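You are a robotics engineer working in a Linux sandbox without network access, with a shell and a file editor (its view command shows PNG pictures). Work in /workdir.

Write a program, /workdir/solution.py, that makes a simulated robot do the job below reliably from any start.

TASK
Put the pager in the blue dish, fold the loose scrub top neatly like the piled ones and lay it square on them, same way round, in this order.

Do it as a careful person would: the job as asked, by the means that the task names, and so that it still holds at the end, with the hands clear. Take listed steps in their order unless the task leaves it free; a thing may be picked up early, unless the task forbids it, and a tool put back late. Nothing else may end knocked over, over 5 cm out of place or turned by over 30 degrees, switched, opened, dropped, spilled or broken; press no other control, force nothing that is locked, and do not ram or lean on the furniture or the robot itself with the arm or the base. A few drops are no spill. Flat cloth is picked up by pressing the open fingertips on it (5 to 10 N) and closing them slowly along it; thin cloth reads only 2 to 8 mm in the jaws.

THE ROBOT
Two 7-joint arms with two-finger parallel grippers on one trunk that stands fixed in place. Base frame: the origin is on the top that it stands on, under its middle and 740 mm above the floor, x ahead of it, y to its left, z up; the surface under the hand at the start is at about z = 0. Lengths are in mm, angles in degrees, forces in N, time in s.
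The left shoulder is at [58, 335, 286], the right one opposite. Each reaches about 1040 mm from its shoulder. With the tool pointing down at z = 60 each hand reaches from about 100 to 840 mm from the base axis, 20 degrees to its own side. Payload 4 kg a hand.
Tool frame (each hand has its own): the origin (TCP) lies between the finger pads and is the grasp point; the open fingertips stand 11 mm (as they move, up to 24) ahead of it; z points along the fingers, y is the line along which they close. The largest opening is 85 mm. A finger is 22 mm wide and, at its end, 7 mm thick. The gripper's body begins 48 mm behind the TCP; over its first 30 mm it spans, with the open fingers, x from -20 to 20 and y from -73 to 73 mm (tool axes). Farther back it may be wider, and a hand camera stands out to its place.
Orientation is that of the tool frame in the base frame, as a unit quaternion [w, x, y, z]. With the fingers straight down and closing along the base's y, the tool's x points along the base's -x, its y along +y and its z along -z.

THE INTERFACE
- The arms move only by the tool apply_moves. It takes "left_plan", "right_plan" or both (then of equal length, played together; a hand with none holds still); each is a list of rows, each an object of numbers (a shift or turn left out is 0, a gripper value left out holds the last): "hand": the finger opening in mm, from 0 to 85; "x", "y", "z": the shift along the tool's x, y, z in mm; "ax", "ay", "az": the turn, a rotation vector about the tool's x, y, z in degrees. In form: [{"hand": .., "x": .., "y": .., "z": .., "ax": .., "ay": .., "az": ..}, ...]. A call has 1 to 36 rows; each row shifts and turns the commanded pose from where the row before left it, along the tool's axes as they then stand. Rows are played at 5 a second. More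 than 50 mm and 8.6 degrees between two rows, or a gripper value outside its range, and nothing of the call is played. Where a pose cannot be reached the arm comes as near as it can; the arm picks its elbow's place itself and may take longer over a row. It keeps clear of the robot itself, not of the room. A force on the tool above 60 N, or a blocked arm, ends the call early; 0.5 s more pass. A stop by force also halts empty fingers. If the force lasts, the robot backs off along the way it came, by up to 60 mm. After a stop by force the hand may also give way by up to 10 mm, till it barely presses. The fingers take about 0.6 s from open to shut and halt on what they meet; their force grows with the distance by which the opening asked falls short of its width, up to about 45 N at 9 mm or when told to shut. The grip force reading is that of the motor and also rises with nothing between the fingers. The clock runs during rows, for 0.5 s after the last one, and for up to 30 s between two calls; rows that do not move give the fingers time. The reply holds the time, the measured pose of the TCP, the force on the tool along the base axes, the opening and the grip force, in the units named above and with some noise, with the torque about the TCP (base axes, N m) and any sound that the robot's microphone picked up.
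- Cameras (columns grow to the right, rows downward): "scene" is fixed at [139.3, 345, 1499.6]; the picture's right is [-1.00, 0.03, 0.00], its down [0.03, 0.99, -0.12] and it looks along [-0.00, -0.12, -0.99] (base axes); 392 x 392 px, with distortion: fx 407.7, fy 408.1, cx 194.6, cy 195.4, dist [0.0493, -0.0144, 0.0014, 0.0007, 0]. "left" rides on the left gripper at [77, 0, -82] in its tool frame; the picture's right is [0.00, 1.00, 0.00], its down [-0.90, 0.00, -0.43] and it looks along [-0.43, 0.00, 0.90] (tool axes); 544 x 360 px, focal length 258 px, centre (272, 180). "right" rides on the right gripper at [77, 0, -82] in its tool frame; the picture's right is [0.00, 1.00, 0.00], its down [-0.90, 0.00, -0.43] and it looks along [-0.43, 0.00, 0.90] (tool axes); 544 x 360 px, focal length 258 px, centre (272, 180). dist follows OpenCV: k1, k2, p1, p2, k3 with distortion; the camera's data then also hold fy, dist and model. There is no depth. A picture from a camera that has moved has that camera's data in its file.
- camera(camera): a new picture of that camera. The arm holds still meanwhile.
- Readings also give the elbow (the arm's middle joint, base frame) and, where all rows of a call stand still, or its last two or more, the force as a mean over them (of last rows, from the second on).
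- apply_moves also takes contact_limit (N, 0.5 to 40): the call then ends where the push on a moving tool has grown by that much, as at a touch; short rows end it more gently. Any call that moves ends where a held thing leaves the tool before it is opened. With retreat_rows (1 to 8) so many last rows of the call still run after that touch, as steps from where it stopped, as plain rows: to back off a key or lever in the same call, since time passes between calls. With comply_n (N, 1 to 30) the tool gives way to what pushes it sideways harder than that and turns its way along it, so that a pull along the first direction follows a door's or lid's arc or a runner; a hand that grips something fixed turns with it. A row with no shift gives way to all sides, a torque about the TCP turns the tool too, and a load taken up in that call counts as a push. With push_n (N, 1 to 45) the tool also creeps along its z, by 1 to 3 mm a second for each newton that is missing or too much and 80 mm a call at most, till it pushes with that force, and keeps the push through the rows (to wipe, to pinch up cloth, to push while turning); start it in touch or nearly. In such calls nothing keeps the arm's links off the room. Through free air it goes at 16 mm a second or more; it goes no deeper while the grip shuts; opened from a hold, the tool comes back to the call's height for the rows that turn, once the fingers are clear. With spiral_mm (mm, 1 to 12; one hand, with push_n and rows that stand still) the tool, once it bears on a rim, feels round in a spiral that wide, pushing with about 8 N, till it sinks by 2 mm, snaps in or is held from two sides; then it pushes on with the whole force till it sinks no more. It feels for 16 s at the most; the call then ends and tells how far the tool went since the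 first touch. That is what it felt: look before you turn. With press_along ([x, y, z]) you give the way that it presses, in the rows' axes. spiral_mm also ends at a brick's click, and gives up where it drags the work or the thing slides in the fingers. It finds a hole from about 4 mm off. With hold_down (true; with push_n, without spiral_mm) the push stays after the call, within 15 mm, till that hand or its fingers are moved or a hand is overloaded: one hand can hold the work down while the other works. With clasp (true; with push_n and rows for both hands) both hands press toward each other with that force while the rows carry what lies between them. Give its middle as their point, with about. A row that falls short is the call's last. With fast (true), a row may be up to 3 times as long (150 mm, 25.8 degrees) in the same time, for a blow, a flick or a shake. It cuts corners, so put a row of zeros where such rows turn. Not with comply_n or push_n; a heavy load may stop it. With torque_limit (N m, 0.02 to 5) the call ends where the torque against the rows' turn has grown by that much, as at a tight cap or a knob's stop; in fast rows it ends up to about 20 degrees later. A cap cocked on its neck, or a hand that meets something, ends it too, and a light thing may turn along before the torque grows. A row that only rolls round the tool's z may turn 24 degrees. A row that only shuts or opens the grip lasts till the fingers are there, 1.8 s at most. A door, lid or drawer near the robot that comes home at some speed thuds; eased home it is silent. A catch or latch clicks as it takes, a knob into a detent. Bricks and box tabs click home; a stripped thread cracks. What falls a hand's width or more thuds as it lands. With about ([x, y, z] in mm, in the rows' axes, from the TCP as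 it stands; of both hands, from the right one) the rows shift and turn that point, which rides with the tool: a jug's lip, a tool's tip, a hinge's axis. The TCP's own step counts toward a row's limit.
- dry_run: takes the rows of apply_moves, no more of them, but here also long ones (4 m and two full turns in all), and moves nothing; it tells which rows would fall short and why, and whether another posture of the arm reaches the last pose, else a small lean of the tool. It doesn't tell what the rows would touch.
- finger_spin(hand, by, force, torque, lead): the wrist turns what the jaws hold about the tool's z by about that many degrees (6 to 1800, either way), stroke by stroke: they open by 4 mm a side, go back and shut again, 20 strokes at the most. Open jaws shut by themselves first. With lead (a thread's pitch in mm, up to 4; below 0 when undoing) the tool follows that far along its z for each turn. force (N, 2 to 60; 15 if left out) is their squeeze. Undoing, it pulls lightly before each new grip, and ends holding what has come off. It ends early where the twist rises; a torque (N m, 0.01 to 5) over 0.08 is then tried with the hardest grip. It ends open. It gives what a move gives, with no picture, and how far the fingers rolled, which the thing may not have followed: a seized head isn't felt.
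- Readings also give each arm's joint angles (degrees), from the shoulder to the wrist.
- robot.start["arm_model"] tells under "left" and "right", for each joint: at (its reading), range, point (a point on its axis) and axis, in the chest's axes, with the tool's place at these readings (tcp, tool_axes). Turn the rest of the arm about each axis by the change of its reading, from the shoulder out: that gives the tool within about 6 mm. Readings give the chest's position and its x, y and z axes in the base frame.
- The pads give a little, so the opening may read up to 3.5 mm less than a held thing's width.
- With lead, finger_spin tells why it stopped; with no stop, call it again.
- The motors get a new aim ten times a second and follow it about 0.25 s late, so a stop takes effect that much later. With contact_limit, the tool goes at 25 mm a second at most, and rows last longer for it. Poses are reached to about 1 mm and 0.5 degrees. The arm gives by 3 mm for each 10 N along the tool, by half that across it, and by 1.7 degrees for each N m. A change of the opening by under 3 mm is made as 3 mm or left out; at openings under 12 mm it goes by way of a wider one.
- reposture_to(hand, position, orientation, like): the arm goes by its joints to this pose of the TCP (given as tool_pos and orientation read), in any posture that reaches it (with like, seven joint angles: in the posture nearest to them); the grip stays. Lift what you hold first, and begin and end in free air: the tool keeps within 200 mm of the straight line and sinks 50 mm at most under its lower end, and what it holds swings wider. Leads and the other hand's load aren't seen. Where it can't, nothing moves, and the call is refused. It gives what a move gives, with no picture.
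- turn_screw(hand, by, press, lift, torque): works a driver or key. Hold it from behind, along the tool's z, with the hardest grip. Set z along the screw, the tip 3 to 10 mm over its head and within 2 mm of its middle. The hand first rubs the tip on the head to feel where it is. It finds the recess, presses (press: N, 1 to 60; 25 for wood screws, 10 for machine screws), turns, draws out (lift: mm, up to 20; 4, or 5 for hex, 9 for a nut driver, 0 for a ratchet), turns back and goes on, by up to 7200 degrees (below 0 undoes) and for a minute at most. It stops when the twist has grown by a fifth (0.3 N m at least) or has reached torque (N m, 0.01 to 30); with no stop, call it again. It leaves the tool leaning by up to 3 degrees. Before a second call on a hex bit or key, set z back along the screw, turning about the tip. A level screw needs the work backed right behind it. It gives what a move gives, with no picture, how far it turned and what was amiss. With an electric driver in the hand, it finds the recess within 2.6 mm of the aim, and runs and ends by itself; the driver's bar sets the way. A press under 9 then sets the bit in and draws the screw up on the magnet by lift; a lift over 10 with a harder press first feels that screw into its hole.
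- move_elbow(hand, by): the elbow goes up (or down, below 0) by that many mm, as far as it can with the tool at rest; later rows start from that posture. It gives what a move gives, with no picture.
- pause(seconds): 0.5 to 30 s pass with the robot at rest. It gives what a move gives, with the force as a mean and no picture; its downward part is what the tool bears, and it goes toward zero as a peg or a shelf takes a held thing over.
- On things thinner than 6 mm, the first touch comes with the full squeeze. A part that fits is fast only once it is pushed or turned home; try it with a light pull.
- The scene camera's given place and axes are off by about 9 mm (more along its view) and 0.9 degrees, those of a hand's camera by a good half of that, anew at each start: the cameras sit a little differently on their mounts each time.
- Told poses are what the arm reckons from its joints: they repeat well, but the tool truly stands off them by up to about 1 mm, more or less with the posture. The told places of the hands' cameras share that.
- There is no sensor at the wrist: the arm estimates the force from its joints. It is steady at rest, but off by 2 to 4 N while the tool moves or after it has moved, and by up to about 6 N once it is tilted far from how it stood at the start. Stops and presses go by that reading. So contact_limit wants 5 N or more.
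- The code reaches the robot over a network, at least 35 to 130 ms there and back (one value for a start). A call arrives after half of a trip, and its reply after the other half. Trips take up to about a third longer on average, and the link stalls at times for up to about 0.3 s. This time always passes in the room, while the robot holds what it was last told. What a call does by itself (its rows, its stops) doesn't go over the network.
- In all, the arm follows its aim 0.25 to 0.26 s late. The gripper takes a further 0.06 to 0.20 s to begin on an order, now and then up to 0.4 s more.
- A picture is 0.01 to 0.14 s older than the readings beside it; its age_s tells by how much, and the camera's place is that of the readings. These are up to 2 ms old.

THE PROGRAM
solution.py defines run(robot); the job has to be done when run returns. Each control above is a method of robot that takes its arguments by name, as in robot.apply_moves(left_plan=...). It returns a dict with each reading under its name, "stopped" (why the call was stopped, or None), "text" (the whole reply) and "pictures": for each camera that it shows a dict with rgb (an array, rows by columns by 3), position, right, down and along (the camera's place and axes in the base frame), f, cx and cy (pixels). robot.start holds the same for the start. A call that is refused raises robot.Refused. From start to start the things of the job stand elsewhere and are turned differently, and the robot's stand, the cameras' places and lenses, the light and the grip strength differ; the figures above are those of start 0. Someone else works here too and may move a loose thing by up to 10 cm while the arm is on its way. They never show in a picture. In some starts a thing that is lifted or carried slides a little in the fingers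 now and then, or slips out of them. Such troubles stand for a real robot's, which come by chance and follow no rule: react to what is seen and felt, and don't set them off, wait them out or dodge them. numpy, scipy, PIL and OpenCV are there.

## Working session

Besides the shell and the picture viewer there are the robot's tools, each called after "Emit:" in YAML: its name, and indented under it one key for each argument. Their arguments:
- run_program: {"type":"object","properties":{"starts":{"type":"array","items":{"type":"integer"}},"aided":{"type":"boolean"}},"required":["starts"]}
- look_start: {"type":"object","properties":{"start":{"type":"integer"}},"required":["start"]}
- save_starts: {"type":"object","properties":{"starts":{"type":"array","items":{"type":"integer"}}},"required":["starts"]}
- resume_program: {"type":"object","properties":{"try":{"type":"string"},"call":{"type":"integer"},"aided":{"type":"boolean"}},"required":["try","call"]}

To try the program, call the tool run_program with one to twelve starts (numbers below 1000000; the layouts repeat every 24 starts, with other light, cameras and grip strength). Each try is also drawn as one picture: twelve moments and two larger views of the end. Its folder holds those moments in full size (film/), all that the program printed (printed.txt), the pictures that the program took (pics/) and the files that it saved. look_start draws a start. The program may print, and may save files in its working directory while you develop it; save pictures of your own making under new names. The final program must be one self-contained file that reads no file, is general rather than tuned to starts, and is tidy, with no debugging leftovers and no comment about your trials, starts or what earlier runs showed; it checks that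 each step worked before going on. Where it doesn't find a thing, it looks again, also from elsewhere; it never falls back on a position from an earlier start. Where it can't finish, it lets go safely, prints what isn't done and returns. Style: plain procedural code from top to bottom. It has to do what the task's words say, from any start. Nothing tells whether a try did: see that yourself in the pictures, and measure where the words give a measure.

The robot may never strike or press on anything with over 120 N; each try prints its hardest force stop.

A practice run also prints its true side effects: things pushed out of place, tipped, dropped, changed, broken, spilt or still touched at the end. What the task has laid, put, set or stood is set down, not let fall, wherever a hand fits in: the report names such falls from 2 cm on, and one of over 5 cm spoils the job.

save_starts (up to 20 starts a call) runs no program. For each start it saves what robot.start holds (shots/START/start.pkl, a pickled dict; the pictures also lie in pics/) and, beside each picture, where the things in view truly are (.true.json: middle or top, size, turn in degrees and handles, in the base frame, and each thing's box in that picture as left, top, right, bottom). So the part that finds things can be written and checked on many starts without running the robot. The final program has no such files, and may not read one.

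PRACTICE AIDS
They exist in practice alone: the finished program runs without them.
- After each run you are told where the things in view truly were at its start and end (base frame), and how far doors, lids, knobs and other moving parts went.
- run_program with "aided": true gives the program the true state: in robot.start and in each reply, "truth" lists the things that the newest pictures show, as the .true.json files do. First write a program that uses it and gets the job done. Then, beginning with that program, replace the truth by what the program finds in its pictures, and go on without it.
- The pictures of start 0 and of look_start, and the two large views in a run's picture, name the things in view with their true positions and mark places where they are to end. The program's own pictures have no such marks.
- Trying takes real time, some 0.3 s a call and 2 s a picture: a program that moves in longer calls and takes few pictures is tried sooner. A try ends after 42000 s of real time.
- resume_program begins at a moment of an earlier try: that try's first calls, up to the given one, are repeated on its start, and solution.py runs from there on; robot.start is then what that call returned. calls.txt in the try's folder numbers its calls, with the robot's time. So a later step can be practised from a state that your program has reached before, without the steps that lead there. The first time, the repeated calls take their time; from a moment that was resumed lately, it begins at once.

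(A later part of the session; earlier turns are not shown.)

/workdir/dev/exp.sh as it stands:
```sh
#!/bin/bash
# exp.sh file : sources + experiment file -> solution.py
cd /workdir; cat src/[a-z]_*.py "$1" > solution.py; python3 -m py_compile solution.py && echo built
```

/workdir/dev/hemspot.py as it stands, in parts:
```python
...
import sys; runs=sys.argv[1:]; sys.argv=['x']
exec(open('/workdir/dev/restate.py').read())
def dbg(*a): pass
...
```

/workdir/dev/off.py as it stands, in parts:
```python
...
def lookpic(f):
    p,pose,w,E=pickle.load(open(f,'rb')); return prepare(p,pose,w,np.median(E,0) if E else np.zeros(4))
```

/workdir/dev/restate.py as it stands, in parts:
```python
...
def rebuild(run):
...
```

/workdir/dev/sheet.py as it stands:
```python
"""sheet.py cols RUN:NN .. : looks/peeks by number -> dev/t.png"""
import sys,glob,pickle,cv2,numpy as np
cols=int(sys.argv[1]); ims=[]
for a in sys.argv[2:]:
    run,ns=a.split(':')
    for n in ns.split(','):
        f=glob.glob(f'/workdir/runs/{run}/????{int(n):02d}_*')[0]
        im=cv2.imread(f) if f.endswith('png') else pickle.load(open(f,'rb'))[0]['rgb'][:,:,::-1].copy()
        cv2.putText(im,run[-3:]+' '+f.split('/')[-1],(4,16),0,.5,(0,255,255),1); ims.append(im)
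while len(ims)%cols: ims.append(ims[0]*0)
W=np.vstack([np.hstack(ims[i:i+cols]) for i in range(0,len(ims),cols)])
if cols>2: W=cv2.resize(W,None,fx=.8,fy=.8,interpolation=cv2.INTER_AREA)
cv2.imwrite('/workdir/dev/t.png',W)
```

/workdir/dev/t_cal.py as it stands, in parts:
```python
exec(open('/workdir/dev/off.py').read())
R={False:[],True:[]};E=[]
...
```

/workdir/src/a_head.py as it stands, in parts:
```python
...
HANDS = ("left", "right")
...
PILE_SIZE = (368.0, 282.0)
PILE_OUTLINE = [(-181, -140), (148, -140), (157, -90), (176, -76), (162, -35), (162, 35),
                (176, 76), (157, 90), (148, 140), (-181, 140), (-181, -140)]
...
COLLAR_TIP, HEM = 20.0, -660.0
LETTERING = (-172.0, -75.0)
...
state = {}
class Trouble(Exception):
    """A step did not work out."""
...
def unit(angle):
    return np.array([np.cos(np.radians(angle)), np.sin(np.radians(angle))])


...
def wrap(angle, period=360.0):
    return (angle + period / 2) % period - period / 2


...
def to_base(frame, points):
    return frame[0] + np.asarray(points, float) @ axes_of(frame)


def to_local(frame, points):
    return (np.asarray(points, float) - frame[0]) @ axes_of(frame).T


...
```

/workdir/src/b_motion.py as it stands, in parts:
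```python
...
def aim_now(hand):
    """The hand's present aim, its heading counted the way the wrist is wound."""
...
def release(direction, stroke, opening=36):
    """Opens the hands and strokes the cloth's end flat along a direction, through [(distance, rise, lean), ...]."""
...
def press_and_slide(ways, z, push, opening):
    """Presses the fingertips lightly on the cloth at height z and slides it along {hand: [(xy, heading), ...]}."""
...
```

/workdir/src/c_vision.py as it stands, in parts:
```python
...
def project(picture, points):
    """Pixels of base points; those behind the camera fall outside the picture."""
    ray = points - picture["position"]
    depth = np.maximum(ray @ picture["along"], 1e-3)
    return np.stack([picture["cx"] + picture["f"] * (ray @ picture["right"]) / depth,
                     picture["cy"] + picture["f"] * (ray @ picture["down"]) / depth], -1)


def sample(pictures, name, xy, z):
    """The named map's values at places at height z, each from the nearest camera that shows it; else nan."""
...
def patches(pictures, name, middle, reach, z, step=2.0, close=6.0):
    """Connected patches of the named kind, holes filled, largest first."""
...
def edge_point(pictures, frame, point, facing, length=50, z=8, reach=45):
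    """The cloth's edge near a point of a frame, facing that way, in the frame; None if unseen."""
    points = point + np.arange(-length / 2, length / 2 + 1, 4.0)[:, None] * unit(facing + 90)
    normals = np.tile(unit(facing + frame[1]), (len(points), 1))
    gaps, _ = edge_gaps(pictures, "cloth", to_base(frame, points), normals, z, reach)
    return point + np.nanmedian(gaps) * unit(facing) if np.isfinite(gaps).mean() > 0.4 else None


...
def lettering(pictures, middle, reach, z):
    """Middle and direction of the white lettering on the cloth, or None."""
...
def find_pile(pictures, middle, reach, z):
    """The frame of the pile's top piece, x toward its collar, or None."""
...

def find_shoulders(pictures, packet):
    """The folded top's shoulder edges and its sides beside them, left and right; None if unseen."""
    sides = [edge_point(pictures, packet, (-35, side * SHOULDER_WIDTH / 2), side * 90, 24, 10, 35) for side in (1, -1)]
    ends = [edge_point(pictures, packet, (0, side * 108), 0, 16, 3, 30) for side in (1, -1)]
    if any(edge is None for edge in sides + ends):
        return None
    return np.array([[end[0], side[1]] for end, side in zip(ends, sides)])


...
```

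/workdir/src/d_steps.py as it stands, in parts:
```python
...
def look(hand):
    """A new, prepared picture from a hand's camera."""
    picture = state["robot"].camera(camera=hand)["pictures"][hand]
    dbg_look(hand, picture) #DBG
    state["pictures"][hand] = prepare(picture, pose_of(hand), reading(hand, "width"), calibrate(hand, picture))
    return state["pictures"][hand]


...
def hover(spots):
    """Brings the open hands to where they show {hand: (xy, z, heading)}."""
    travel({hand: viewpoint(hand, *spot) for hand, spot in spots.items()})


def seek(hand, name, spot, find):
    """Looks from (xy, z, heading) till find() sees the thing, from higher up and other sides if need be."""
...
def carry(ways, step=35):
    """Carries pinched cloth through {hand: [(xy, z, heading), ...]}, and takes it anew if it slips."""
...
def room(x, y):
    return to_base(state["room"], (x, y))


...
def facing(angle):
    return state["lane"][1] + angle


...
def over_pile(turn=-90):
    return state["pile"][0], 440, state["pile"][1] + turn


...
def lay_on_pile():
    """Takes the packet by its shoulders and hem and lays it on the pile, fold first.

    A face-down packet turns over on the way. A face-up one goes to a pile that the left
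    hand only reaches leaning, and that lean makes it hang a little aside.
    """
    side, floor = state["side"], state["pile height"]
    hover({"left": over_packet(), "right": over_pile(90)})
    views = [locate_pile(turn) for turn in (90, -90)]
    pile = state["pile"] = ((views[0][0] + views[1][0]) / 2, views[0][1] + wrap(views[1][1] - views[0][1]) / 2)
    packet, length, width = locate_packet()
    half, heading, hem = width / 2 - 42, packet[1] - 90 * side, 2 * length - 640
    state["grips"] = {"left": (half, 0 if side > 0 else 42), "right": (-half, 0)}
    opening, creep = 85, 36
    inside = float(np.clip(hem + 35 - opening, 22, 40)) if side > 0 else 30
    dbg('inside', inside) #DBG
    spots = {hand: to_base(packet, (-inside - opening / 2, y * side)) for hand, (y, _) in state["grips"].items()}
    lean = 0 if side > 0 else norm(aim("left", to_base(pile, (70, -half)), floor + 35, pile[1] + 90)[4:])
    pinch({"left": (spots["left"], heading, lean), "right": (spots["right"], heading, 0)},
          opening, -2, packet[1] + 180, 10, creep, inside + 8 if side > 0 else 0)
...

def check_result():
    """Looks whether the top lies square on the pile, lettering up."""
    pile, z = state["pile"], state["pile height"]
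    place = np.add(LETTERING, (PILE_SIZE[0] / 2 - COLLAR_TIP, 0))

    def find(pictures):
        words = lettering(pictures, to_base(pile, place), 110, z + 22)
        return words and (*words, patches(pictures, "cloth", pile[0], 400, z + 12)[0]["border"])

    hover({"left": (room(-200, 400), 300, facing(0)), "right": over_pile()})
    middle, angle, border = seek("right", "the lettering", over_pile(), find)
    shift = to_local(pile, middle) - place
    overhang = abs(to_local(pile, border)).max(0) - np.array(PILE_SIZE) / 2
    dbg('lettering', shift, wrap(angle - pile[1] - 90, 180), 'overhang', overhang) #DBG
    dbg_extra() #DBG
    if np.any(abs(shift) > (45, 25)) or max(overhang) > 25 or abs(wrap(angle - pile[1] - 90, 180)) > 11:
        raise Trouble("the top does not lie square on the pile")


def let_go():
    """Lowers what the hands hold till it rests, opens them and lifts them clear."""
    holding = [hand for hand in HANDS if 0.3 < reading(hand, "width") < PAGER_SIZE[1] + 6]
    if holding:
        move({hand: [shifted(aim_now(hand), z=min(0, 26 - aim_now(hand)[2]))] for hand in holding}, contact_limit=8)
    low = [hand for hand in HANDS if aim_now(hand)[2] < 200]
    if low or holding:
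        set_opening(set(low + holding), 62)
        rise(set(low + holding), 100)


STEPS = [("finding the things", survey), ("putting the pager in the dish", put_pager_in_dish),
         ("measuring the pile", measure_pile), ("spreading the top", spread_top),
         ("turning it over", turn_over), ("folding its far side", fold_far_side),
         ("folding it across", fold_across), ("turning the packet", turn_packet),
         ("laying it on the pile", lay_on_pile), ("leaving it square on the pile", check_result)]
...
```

Emit:
resume_program:
  try: "122_start361"
  call: 101
  aided: true

```text
start 361: the program ran to its end; ended at 247 s after 5 calls; force stops 0; side effects: none; picture: runs/127_start361/film.png
truly, at the start (base frame, mm): pager middle [182.0, -93.0, 10.0], turned 125.0 degrees; dish top [234.0, 628.0, 4.0], turned 78.0 degrees; teal scrub top middle [327.0, 241.0, 7.0], its own corners (two of the hem, then the upper outer ends) [[579.0, 374.0, 2.0], [370.0, -76.0, 2.0], [387.0, -66.0, 5.0], [279.0, 303.0, 9.0]], the middle of its top edge [513.0, 298.0, 6.0], 49% lying open; blue dish middle [234.0, 628.0, 13.0], turned 78.0 degrees
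truly, at the end (base frame, mm): pager middle [232.0, 630.0, 14.0], turned -102.0 degrees; dish top [234.0, 628.0, 4.0], turned 78.0 degrees; teal scrub top middle [395.0, -342.0, 71.0], its own corners (two of the hem, then the upper outer ends) [[248.0, -411.0, 78.0], [267.0, -255.0, 67.0], [369.0, -376.0, 74.0], [303.0, -424.0, 68.0]], the middle of its top edge [271.0, -309.0, 72.0], 28% lying open; folded teal scrub top middle [379.0, -333.0, 49.0], turned 93.0 degrees; folded teal scrub top middle [369.0, -333.0, 29.0], turned 94.0 degrees; folded teal scrub top middle [364.0, -336.0, 9.0], turned 91.0 degrees; long red sample tube middle [497.0, -545.0, 59.0], turned 90.0 degrees; rotor cross middle [342.0, -670.0, 23.0], turned 90.0 degrees
The pager is in the dish and the folded top lies on the pile.
```

```bash
cd /workdir; grep TRUE runs/127_start361/log.txt; python3 dev/sheet.py 1 127_start361:0; python3 -c "
import cv2; cv2.imwrite('dev/t.png',cv2.resize(cv2.imread('dev/t.png'),None,fx=1.6,fy=1.6,interpolation=cv2.INTER_CUBIC))"
```

```text
   TRUE H- (248 -411 78) H+ (267 -255 67) T+ (369 -376 74) T- (303 -424 68) neck (271 -309 72) top 108
```

View /workdir/dev/t.png

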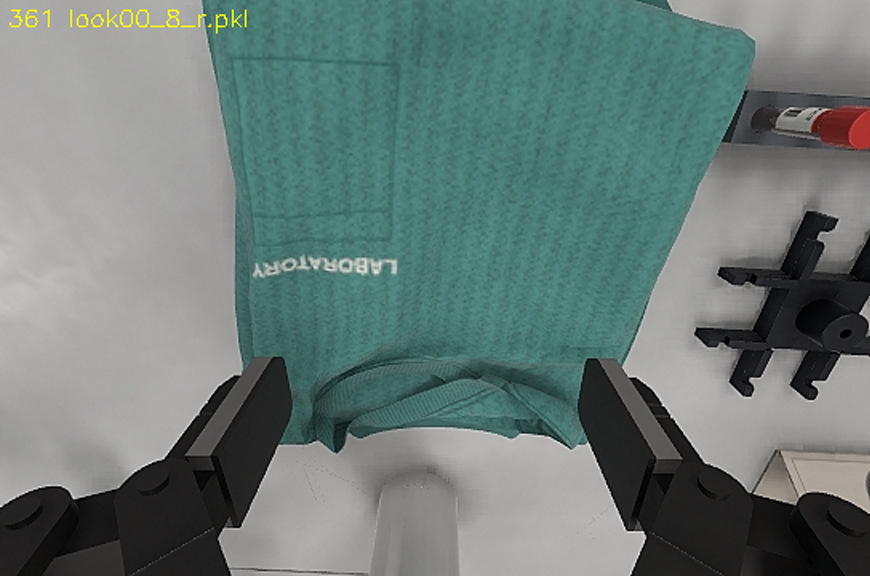

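```bash
cd /workdir; cat > dev/drag.py <<'EOF'
import sys; runs=sys.argv[1:]; sys.argv=['x']
exec(open('/workdir/dev/restate.py').read())
def dbg(*a): pass
prof=[]
for run in runs:
    P=rebuild(run); os.chdir('/tmp')
    R=[q for q in P if q[1]=='right']
    v=[find_pile([q[2]],state['pile'][0],420,47) for q in R[-4:-2]]
    pile=((v[0][0]+v[1][0])/2,v[0][1]+wrap(v[1][1]-v[0][1])/2); z=57.5
    pics=[R[-1][2]]; place=np.add(LETTERING,(PILE_SIZE[0]/2-COLLAR_TIP,0))
    m,a=lettering(pics,to_base(pile,place),110,z+22)
    f=v[1]
    e=[edge_point(pics,f,(170,s*112),0,24,z+5,35) for s in (1,-1)]
    e0=[edge_point([R[-3][2]],f,(170,s*112),0,24,z+5,35) for s in (1,-1)]
    out=[]
    for s in (1,-1):
        X,Y=np.meshgrid(np.arange(-200,-100,1.),s*np.arange(85,120,1.),indexing='ij'); c=to_base(f,np.stack([X,Y],-1))
        l=np.log(sample(pics,'light',c,z+10)).mean(1); cl=(sample(pics,'cloth',c,z+10)>0).all(1)
        d=np.where(cl[:-10],l[10:]-l[4:-6],0); k=abs(d).argmax(); out.append('%4d %5.2f'%(-200+k+7,d[k]))
    print(run,'shift',(to_local(f,m)-place).round(),'ang %4.1f'%wrap(a-f[1]-90,180),'shoulders',[q is not None and round(q[0]) for q in e],'bare',[q is not None and round(q[0]) for q in e0],'fold step',out)
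EOF
python3 dev/drag.py 106_start33{2,3,4,5,6,7} 107_start34{0,1,2,3} 110_start34{4,5,6,7,8,9} 120_start35{6,7,9} 122_start36{0,1,2,4,5} 126_start3{66,67,68,69,70,71} | grep shift
```

```text
106_start332 shift [6. 5.] ang  6.0 shoulders [154, 162] bare [146, 146] fold step ['-178 -0.03', '-128 -0.07']
106_start333 shift [8. 5.] ang  7.1 shoulders [160, 164] bare [146, 146] fold step ['-119 -0.03', '-125 -0.07']
106_start334 shift [ 6. 13.] ang  1.4 shoulders [168, 160] bare [146, 146] fold step ['-157 -0.01', '-130 -0.07']
106_start335 shift [9. 3.] ang -0.6 shoulders [172, 164] bare [146, 146] fold step ['-149 -0.03', '-127 -0.11']
106_start336 shift [5. 8.] ang -0.4 shoulders [168, 162] bare [146, 146] fold step ['-151 -0.04', '-165  0.19']
106_start337 shift [15.  5.] ang  5.4 shoulders [162, 164] bare [146, 146] fold step ['-159 -0.03', '-118 -0.09']
107_start340 shift [21. -3.] ang -5.1 shoulders [176, 172] bare [146, 146] fold step ['-155  0.22', '-112 -0.15']
107_start341 shift [20. -2.] ang  1.7 shoulders [170, 170] bare [144, 146] fold step ['-145 -0.02', '-112 -0.14']
107_start342 shift [35. -0.] ang 13.1 shoulders [158, 176] bare [146, 146] fold step ['-151 -0.03', '-163  0.06']
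107_start343 shift [22.  8.] ang  3.4 shoulders [166, 172] bare [146, 146] fold step ['-168 -0.03', '-113 -0.10']
110_start344 shift [15. -8.] ang  7.5 shoulders [144, 172] bare [146, 146] fold step ['-154 -0.04', '-114  0.05']
110_start345 shift [4. 0.] ang  5.3 shoulders [160, 166] bare [146, 148] fold step ['-167 -0.03', '-132 -0.09']
110_start346 shift [ 8. -5.] ang  4.0 shoulders [160, 164] bare [146, 148] fold step ['-134 -0.02', '-128 -0.10']
110_start347 shift [10.  0.] ang  8.3 shoulders [156, 174] bare [146, 148] fold step ['-124 -0.03', '-124 -0.10']
110_start348 shift [18. -3.] ang  2.8 shoulders [158, 176] bare [146, 146] fold step ['-158 -0.02', '-113  0.11']
110_start349 shift [38.  6.] ang -2.1 shoulders [184, 176] bare [144, 146] fold step ['-152  0.26', '-156  0.23']
120_start356 shift [9. 6.] ang  1.2 shoulders [176, 164] bare [146, 146] fold step ['-144 -0.02', '-125 -0.11']
120_start357 shift [-1.  2.] ang  5.0 shoulders [158, 156] bare [146, 148] fold step ['-119  0.03', '-128  0.09']
120_start359 shift [ 5. -1.] ang  4.5 shoulders [154, 160] bare [146, 148] fold step ['-114  0.03', '-133 -0.09']
122_start360 shift [-2. 11.] ang  4.4 shoulders [162, 152] bare [146, 146] fold step ['-155 -0.02', '-138 -0.10']
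122_start361 shift [22. -4.] ang  8.2 shoulders [154, 174] bare [146, 146] fold step ['-145 -0.03', '-108  0.07']
122_start362 shift [-5.  2.] ang  7.6 shoulders [148, 154] bare [146, 146] fold step ['-179 -0.02', '-133  0.10']
122_start364 shift [14. -4.] ang  2.3 shoulders [168, 174] bare [146, 148] fold step ['-147 -0.02', '-122 -0.10']
122_start365 shift [14. -5.] ang  9.1 shoulders [156, 164] bare [146, 146] fold step ['-162 -0.03', '-115  0.05']
126_start366 shift [22. 12.] ang  2.1 shoulders [172, 172] bare [144, 146] fold step ['-157  0.05', '-113 -0.06']
126_start367 shift [6. 6.] ang  3.1 shoulders [162, 164] bare [146, 148] fold step ['-160 -0.03', '-128 -0.10']
126_start368 shift [17. -1.] ang  1.9 shoulders [164, 170] bare [146, 146] fold step ['-164 -0.02', '-118 -0.11']
126_start369 shift [1. 4.] ang  1.1 shoulders [160, 152] bare [146, 146] fold step ['-105  0.02', '-134 -0.10']
126_start370 shift [-8. -9.] ang  5.4 shoulders [146, 156] bare [146, 146] fold step ['-177 -0.03', '-136  0.08']
126_start371 shift [42. 18.] ang -6.7 shoulders [180, 176] bare [146, 146] fold step ['-141  0.30', '-137  0.30']
```

```bash
cd /workdir
cat > dev/x_361d.py <<'EOF'
RESUME = ('122_start361', 8)
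STOP = 8
def x_see():
    pile, z = state["pile"], state["pile height"]
    place = np.add(LETTERING, (PILE_SIZE[0] / 2 - COLLAR_TIP, 0))
    hover({"left": (room(-200, 200), 300, facing(0)), "right": over_pile(-180)})
    m, a = lettering([look("right")], to_base(pile, place), 110, z + 22)
    dbg('shift', to_local(pile, m) - place, wrap(a - pile[1] - 90, 180))
    return (to_local(pile, m) - place)[0]
def x_pull(pile, by):
    press_and_slide({hand: [(to_base(pile, (x, y)), pile[1] + 180) for x in np.linspace(by - 145, -145, 9)]
                     for hand, y in zip(HANDS, (-88, 88))}, state["pile height"] + 12, 4, 50)
def x_step():
    pile = state["pile"] = (np.array([379., -333.]), 183.3)
    release(pile[1], [(44, -5, 12), (110, -9, 24), (155, -15, 24)])
    shift = x_see()
    x_pull(pile, max(shift - 4, 16))
    x_see()
STEPS[8] = ("x", x_step)
EOF
dev/exp.sh dev/x_361d.py
```

```text
built
```

Emit:
resume_program:
  try: "122_start361"
  call: 101
  aided: true

```text
start 361: the program ran to its end; ended at 260 s after 11 calls; force stops 0; side effects: none; picture: runs/128_start361/film.png
truly, at the start (base frame, mm): pager middle [182.0, -93.0, 10.0], turned 125.0 degrees; dish top [234.0, 628.0, 4.0], turned 78.0 degrees; teal scrub top middle [327.0, 241.0, 7.0], its own corners (two of the hem, then the upper outer ends) [[579.0, 374.0, 2.0], [370.0, -76.0, 2.0], [387.0, -66.0, 5.0], [279.0, 303.0, 9.0]], the middle of its top edge [513.0, 298.0, 6.0], 49% lying open; blue dish middle [234.0, 628.0, 13.0], turned 78.0 degrees
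truly, at the end (base frame, mm): pager middle [232.0, 630.0, 14.0], turned -102.0 degrees; dish top [234.0, 628.0, 4.0], turned 78.0 degrees; teal scrub top middle [399.0, -342.0, 70.0], its own corners (two of the hem, then the upper outer ends) [[243.0, -409.0, 73.0], [269.0, -254.0, 67.0], [373.0, -376.0, 76.0], [310.0, -426.0, 68.0]], the middle of its top edge [224.0, -324.0, 61.0], 29% lying open; folded teal scrub top middle [379.0, -333.0, 49.0], turned 93.0 degrees; folded teal scrub top middle [370.0, -333.0, 29.0], turned 94.0 degrees; folded teal scrub top middle [364.0, -336.0, 9.0], turned 91.0 degrees; long red sample tube middle [497.0, -545.0, 59.0], turned 90.0 degrees
The pager is in the dish and the folded top lies on the pile.
```

```bash
cd /workdir; cut -c1-200 runs/128_start361/log.txt; cat > dev/flat.py <<'EOF'
"""flat.py x,y,yaw RUN:NN,NN .. : debug looks in the pile's frame"""
exec(open('/workdir/dev/off.py').read())
x,y,yaw=map(float,sys.argv[1].split(',')); frame=(np.array([x,y]),yaw+90); ims=[]
for a in sys.argv[2:]:
    run,ns=a.split(':')
    for n in ns.split(','):
        p=lookpic(glob.glob(f'/workdir/runs/{run}/look{int(n):02d}_*')[0])
        X,Y=np.meshgrid(np.arange(230,-230,-1.),np.arange(200,-200,-1.),indexing='ij'); cells=to_base(frame,np.stack([X,Y],-1))
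        px=project(p,np.concatenate([cells,np.full(X.shape+(1,),68.)],-1)).astype('f4')
        im=cv2.remap(p['rgb'],px[...,0],px[...,1],cv2.INTER_CUBIC).astype('f4'); im=np.clip(im*140/np.median(p['rgb'][...,1][p['cloth']>.5]),0,255).astype('u1')[...,::-1].copy()
        pts=np.array([[200-b,230-a-2.5] for a,b in PILE_OUTLINE]).astype('i4'); cv2.polylines(im,[pts],False,(0,0,255),1)
        cv2.putText(im,run+' '+n,(4,14),0,.5,(0,255,255),1); ims.append(im)
cv2.imwrite('/workdir/dev/t.png',np.hstack(ims))
EOF
python3 dev/flat.py 379,-333,93 128_start361:0,1
```

```text
== 8 x calls 0 t=239/62
   TRUE H- (242 -408 72) H+ (267 -255 67) T+ (369 -376 74) T- (302 -425 68) neck (218 -324 61) top 98
  mount right [ 0.9  1.5 -2.3 -0.4]
shift [-10.9   8.6] -0.05258
  slid t=255/197  |l [514, -239, 89] w50.5 F[-3, 0, 2] j3=-3 |r [529, -413, 88] w50.5 F[-2, 0, 5] j3=53
   TRUE H- (243 -409 73) H+ (269 -254 67) T+ (373 -376 76) T- (310 -426 68) neck (224 -324 61) top 96
  mount right [ 1.   1.5 -2.5 -0.3]
shift [-20.5   8. ] -0.1023
```

View /workdir/dev/t.png

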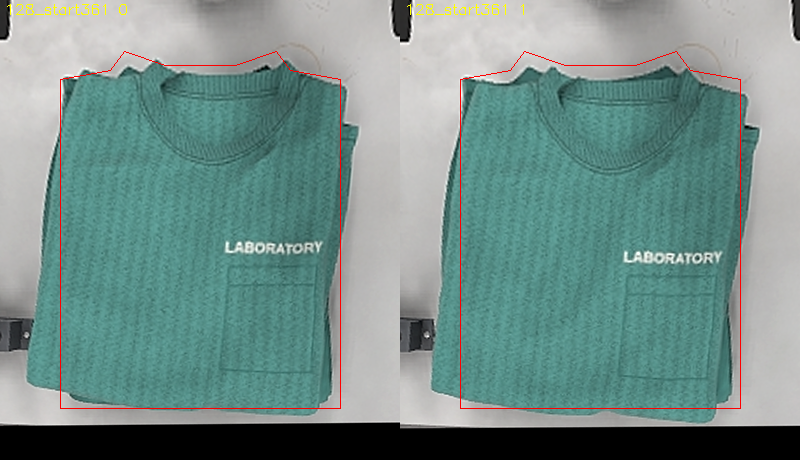

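```bash
cd /workdir
cp dev/x_361d.py dev/x_361e.py; cat >> dev/x_361e.py <<'EOF'
def x_step():
    pile = state["pile"] = (np.array([379., -333.]), 183.3)
    carry({h: [(aim_now(h)[:2] + d * unit(pile[1]), aim_now(h)[2], aim_now(h)[3])] for h, d in zip(HANDS, (38, 56))})
    release(pile[1], [(30, 2, 12), (70, -3, 24), (98, -11, 24)])
    shift = x_see()
    x_pull(pile, max(shift, 16))
    x_see()
STEPS[8] = ("x", x_step)
EOF
dev/exp.sh dev/x_361e.py
```

```text
built
```

Emit:
resume_program:
  try: "122_start361"
  call: 101
  aided: true

```text
start 361: the program ran to its end; ended at 259 s after 12 calls; force stops 0; side effects: none; picture: runs/129_start361/film.png
truly, at the start (base frame, mm): pager middle [182.0, -93.0, 10.0], turned 125.0 degrees; dish top [234.0, 628.0, 4.0], turned 78.0 degrees; teal scrub top middle [327.0, 241.0, 7.0], its own corners (two of the hem, then the upper outer ends) [[579.0, 374.0, 2.0], [370.0, -76.0, 2.0], [387.0, -66.0, 5.0], [279.0, 303.0, 9.0]], the middle of its top edge [513.0, 298.0, 6.0], 49% lying open; blue dish middle [234.0, 628.0, 13.0], turned 78.0 degrees
truly, at the end (base frame, mm): pager middle [232.0, 630.0, 14.0], turned -102.0 degrees; dish top [234.0, 628.0, 4.0], turned 78.0 degrees; teal scrub top middle [352.0, -349.0, 69.0], its own corners (two of the hem, then the upper outer ends) [[190.0, -405.0, 56.0], [229.0, -253.0, 68.0], [321.0, -382.0, 71.0], [247.0, -427.0, 69.0]], the middle of its top edge [187.0, -305.0, 51.0], 29% lying open; folded teal scrub top middle [379.0, -333.0, 49.0], turned 93.0 degrees; folded teal scrub top middle [369.0, -333.0, 29.0], turned 94.0 degrees; folded teal scrub top middle [364.0, -336.0, 9.0], turned 91.0 degrees; long red sample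 tube middle [497.0, -545.0, 59.0], turned 90.0 degrees
The pager is in the dish and the folded top lies on the pile.
```

```bash
cd /workdir; cut -c1-200 runs/129_start361/log.txt; python3 dev/flat.py 379,-333,93 129_start361:0,1
```

```text
== 8 x calls 0 t=239/49
  carried t=240/70  |l [258, -236, 107] w8.9 F[1, -1, 1] j3=-25 |r [250, -434, 108] w8.4 F[2, -1, 2] j3=55
   TRUE H- (189 -406 57) H+ (227 -255 67) T+ (318 -384 74) T- (246 -426 69) neck (183 -318 42) top 95
  mount right [ 0.8  1.6 -2.2 -0.2]
shift [31.2 15.6] -4.904
  slid t=255/241  |l [513, -237, 89] w50.5 F[-2, 0, 2] j3=-3 |r [528, -412, 83] w50.5 F[1, 0, 1] j3=48
   TRUE H- (190 -405 56) H+ (229 -253 68) T+ (321 -382 71) T- (247 -427 69) neck (187 -305 51) top 92
  mount right [ 1.1  1.5 -2.3 -0.4]
shift [12.1 10.5] -8.991
```

View /workdir/dev/t.png

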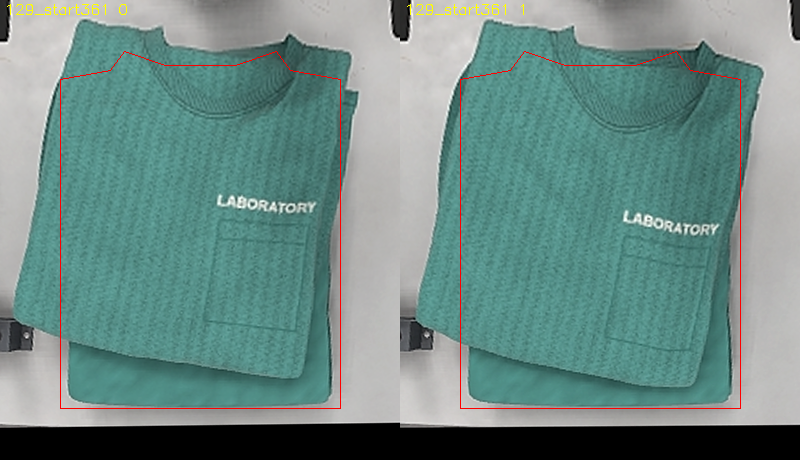

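```bash
cd /workdir; python3 - <<'EOF'
p='src/d_steps.py'; s=open(p).read()
a=s.index('def check_result'); b=s.index('def let_go')
s=s[:a]+'''def look_at_result():
    """How far the lettering on the pile is shifted and turned from its place, and how far the cloth overhangs."""
    pile, z = state["pile"], state["pile height"]
    place = np.add(LETTERING, (PILE_SIZE[0] / 2 - COLLAR_TIP, 0))

    def find(pictures):
        words = lettering(pictures, to_base(pile, place), 110, z + 22)
        return words and (*words, patches(pictures, "cloth", pile[0], 400, z + 12)[0]["border"])

    hover({"left": (room(-200, 400), 300, facing(0)), "right": over_pile()})
    middle, angle, border = seek("right", "the lettering", over_pile(), find)
    pile = state["pile in this view"]
    overhang = abs(to_local(pile, border)).max(0) - np.array(PILE_SIZE) / 2
    dbg('lettering', to_local(pile, middle) - place, wrap(angle - pile[1] - 90, 180), 'overhang', overhang) #DBG
    return to_local(pile, middle) - place, wrap(angle - pile[1] - 90, 180), max(overhang)


def draw_back(ahead, turn):
    """Draws the upper layer toward its fold, on each side by as much as the lettering shows it to be ahead."""
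    pile, lengths = state["pile"], np.clip([ahead, ahead + 1.3 * (5 - turn)], 8, 55)
    print("The top's upper layer has slid toward the collar; drawing it back.")
    ways = {hand: [(to_base(pile, (x - 135, y)), pile[1] + 180) for x in np.linspace(length, 0, 9)]
            for hand, y, length in zip(HANDS, (-88, 88), lengths)}
    hover({hand: (way[0][0], 200, way[0][1]) for hand, way in ways.items()})
    press_and_slide(ways, state["pile height"] + 12, 4, 50)


def check_result():
    """Sees to it that the top lies square on the pile, lettering up."""
    shift, turn, overhang = look_at_result()
    if state["side"] > 0 and 19 < shift[0] < 60:
        draw_back(shift[0], turn)
        shift, turn, overhang = look_at_result()
    dbg_extra() #DBG
    if np.any(abs(shift) > (32, 25)) or overhang > 25 or abs(turn) > 11:
        raise Trouble("the top does not lie square on the pile")


'''+s[b:]
s=s.replace('''    pile = state["pile"] = ((views[0][0] + views[1][0]) / 2, views[0][1] + wrap(views[1][1] - views[0][1]) / 2)
''','''    pile = state["pile"] = ((views[0][0] + views[1][0]) / 2, views[0][1] + wrap(views[1][1] - views[0][1]) / 2)
    state["bare pile as seen"] = views[1]
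''')
s=s.replace('state["pile in this view"]','state["bare pile as seen"]')
open(p,'w').write(s)
EOF
python3 dev/drag.py 105_start328 105_start331 107_start339 122_start363 | grep shift
cat > dev/x_361f.py <<'EOF'
RESUME = ('122_start361', 8)
def dbg_extra(): pass
def x_step():
    pile = state["pile"] = (np.array([379., -333.]), 183.3)
    state["bare pile as seen"] = (to_base(pile, (0, -3)), 183.5)
    release(pile[1], [(44, -5, 12), (110, -9, 24), (145, -14, 24)])
    hover({h: (to_base(pile, (90, y)), 170, pile[1] + 90) for h, y in zip(HANDS, (-100, 100))})
    press_and_slide({h: [(to_base(pile, (x, y)), pile[1] + 90) for x in np.linspace(85, 85 + d, 9)] for h, y, d in zip(HANDS, (-100, 100), (45, 58))}, 69, 4, 0)
STEPS[8] = ("x", x_step)
EOF
dev/exp.sh dev/x_361f.py
```

```text
105_start328 shift [16.  4.] ang  2.1 shoulders [152, 158] bare [146, 148] fold step ['-172 -0.04', '-113 -0.09']
105_start331 shift [26. -3.] ang  4.7 shoulders [150, 166] bare [146, 148] fold step ['-168 -0.03', '-105 -0.06']
107_start339 shift [19. -5.] ang  5.2 shoulders [146, 166] bare [146, 148] fold step ['-174 -0.05', '-110  0.08']
122_start363 shift [22.  4.] ang  1.2 shoulders [146, 168] bare [144, 148] fold step ['-139 -0.02', '-115 -0.07']
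built
```

Emit:
resume_program:
  try: "122_start361"
  call: 101
  aided: true

```text
start 361: the program ran to its end; ended at 281 s after 19 calls; force stops 0; side effects: none; picture: runs/130_start361/film.png
truly, at the start (base frame, mm): pager middle [182.0, -93.0, 10.0], turned 125.0 degrees; dish top [234.0, 628.0, 4.0], turned 78.0 degrees; teal scrub top middle [327.0, 241.0, 7.0], its own corners (two of the hem, then the upper outer ends) [[579.0, 374.0, 2.0], [370.0, -76.0, 2.0], [387.0, -66.0, 5.0], [279.0, 303.0, 9.0]], the middle of its top edge [513.0, 298.0, 6.0], 49% lying open; blue dish middle [234.0, 628.0, 13.0], turned 78.0 degrees
truly, at the end (base frame, mm): pager middle [232.0, 630.0, 14.0], turned -102.0 degrees; dish top [234.0, 628.0, 4.0], turned 78.0 degrees; teal scrub top middle [384.0, -346.0, 69.0], its own corners (two of the hem, then the upper outer ends) [[229.0, -406.0, 66.0], [267.0, -254.0, 67.0], [355.0, -379.0, 77.0], [291.0, -428.0, 68.0]], the middle of its top edge [203.0, -326.0, 61.0], 30% lying open; folded teal scrub top middle [379.0, -333.0, 49.0], turned 93.0 degrees; folded teal scrub top middle [369.0, -333.0, 29.0], turned 94.0 degrees; folded teal scrub top middle [364.0, -336.0, 9.0], turned 91.0 degrees; long red sample tube middle [497.0, -545.0, 59.0], turned 90.0 degrees
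The top's upper layer has slid toward the collar; drawing it back.
Stopped: the top does not lie square on the pile. Not done: leaving it square on the pile.
```

```bash
cd /workdir && cut -c1-200 runs/130_start361/log.txt | tail -60; python3 dev/flat.py 379,-333,93 130_start361:0,1; ls runs/130_start361 runs/130_start361/pics
```

```text
== 8 x calls 0 t=239/63
   untwist right [ 295. -438.  170.  -87.    0.    0.] (36.9 9.9 70.1 131.6 -12.3 46.1 -45.2)
   -> (-54.1 7.6 -31.8 129.3 5.6 44.8 -68.2)
  slid t=256/202  |l [245, -240, 89] w0.0 F[2, 1, 1] j3=-26 |r [243, -445, 92] w0.0 F[4, 0, 4] j3=-37
== 9 leaving it square on the pile calls 9 t=257/218
   untwist right [ 379. -333.  440.   93.   -0.    6.] (-66 8 -68.3 79 1.4 98.4 91.2)
   -> (-20.9 2.1 -15.2 80.5 -5.1 98.4 98.5)
   TRUE H- (226 -406 68) H+ (265 -255 67) T+ (349 -380 77) T- (287 -426 68) neck (200 -321 61) top 95
   CORNERS ((-164 -111 67) (160 -148 52) (195 112 76) (-114 168 82)) neck (178 -22) H ((156 64) (109 -84)) 0.3
  mount right [-0.6  1.6 -2.5 -0.3]
lettering [23.9  7.5] -4.227 overhang [11.  43.1]
  slid t=276/302  |l [504, -239, 90] w50.5 F[-2, -1, 3] j3=-2 |r [518, -413, 88] w50.5 F[-3, -2, 3] j3=0
   TRUE H- (229 -406 66) H+ (267 -254 67) T+ (355 -379 77) T- (291 -428 68) neck (203 -326 61) top 92
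   CORNERS ((-171 -108 62) (149 -148 64) (171 128 73) (-133 167 74)) neck (175 -17) H ((153 64) (107 -85)) 0.3
  mount right [-0.8  1.7 -2.4 -0.4]
lettering [ 4.5 12.8] -0.7939 overhang [ 3.2 34.4]
runs/130_start361:
calls.txt
film
film.png
log.txt
look00_9_r.pkl
look01_9_r.pkl
pics
printed.txt
solution.py
state8.pk
state9.pk

runs/130_start361/pics:
144_right.json
144_right.png
152_right.json
152_right.png
```

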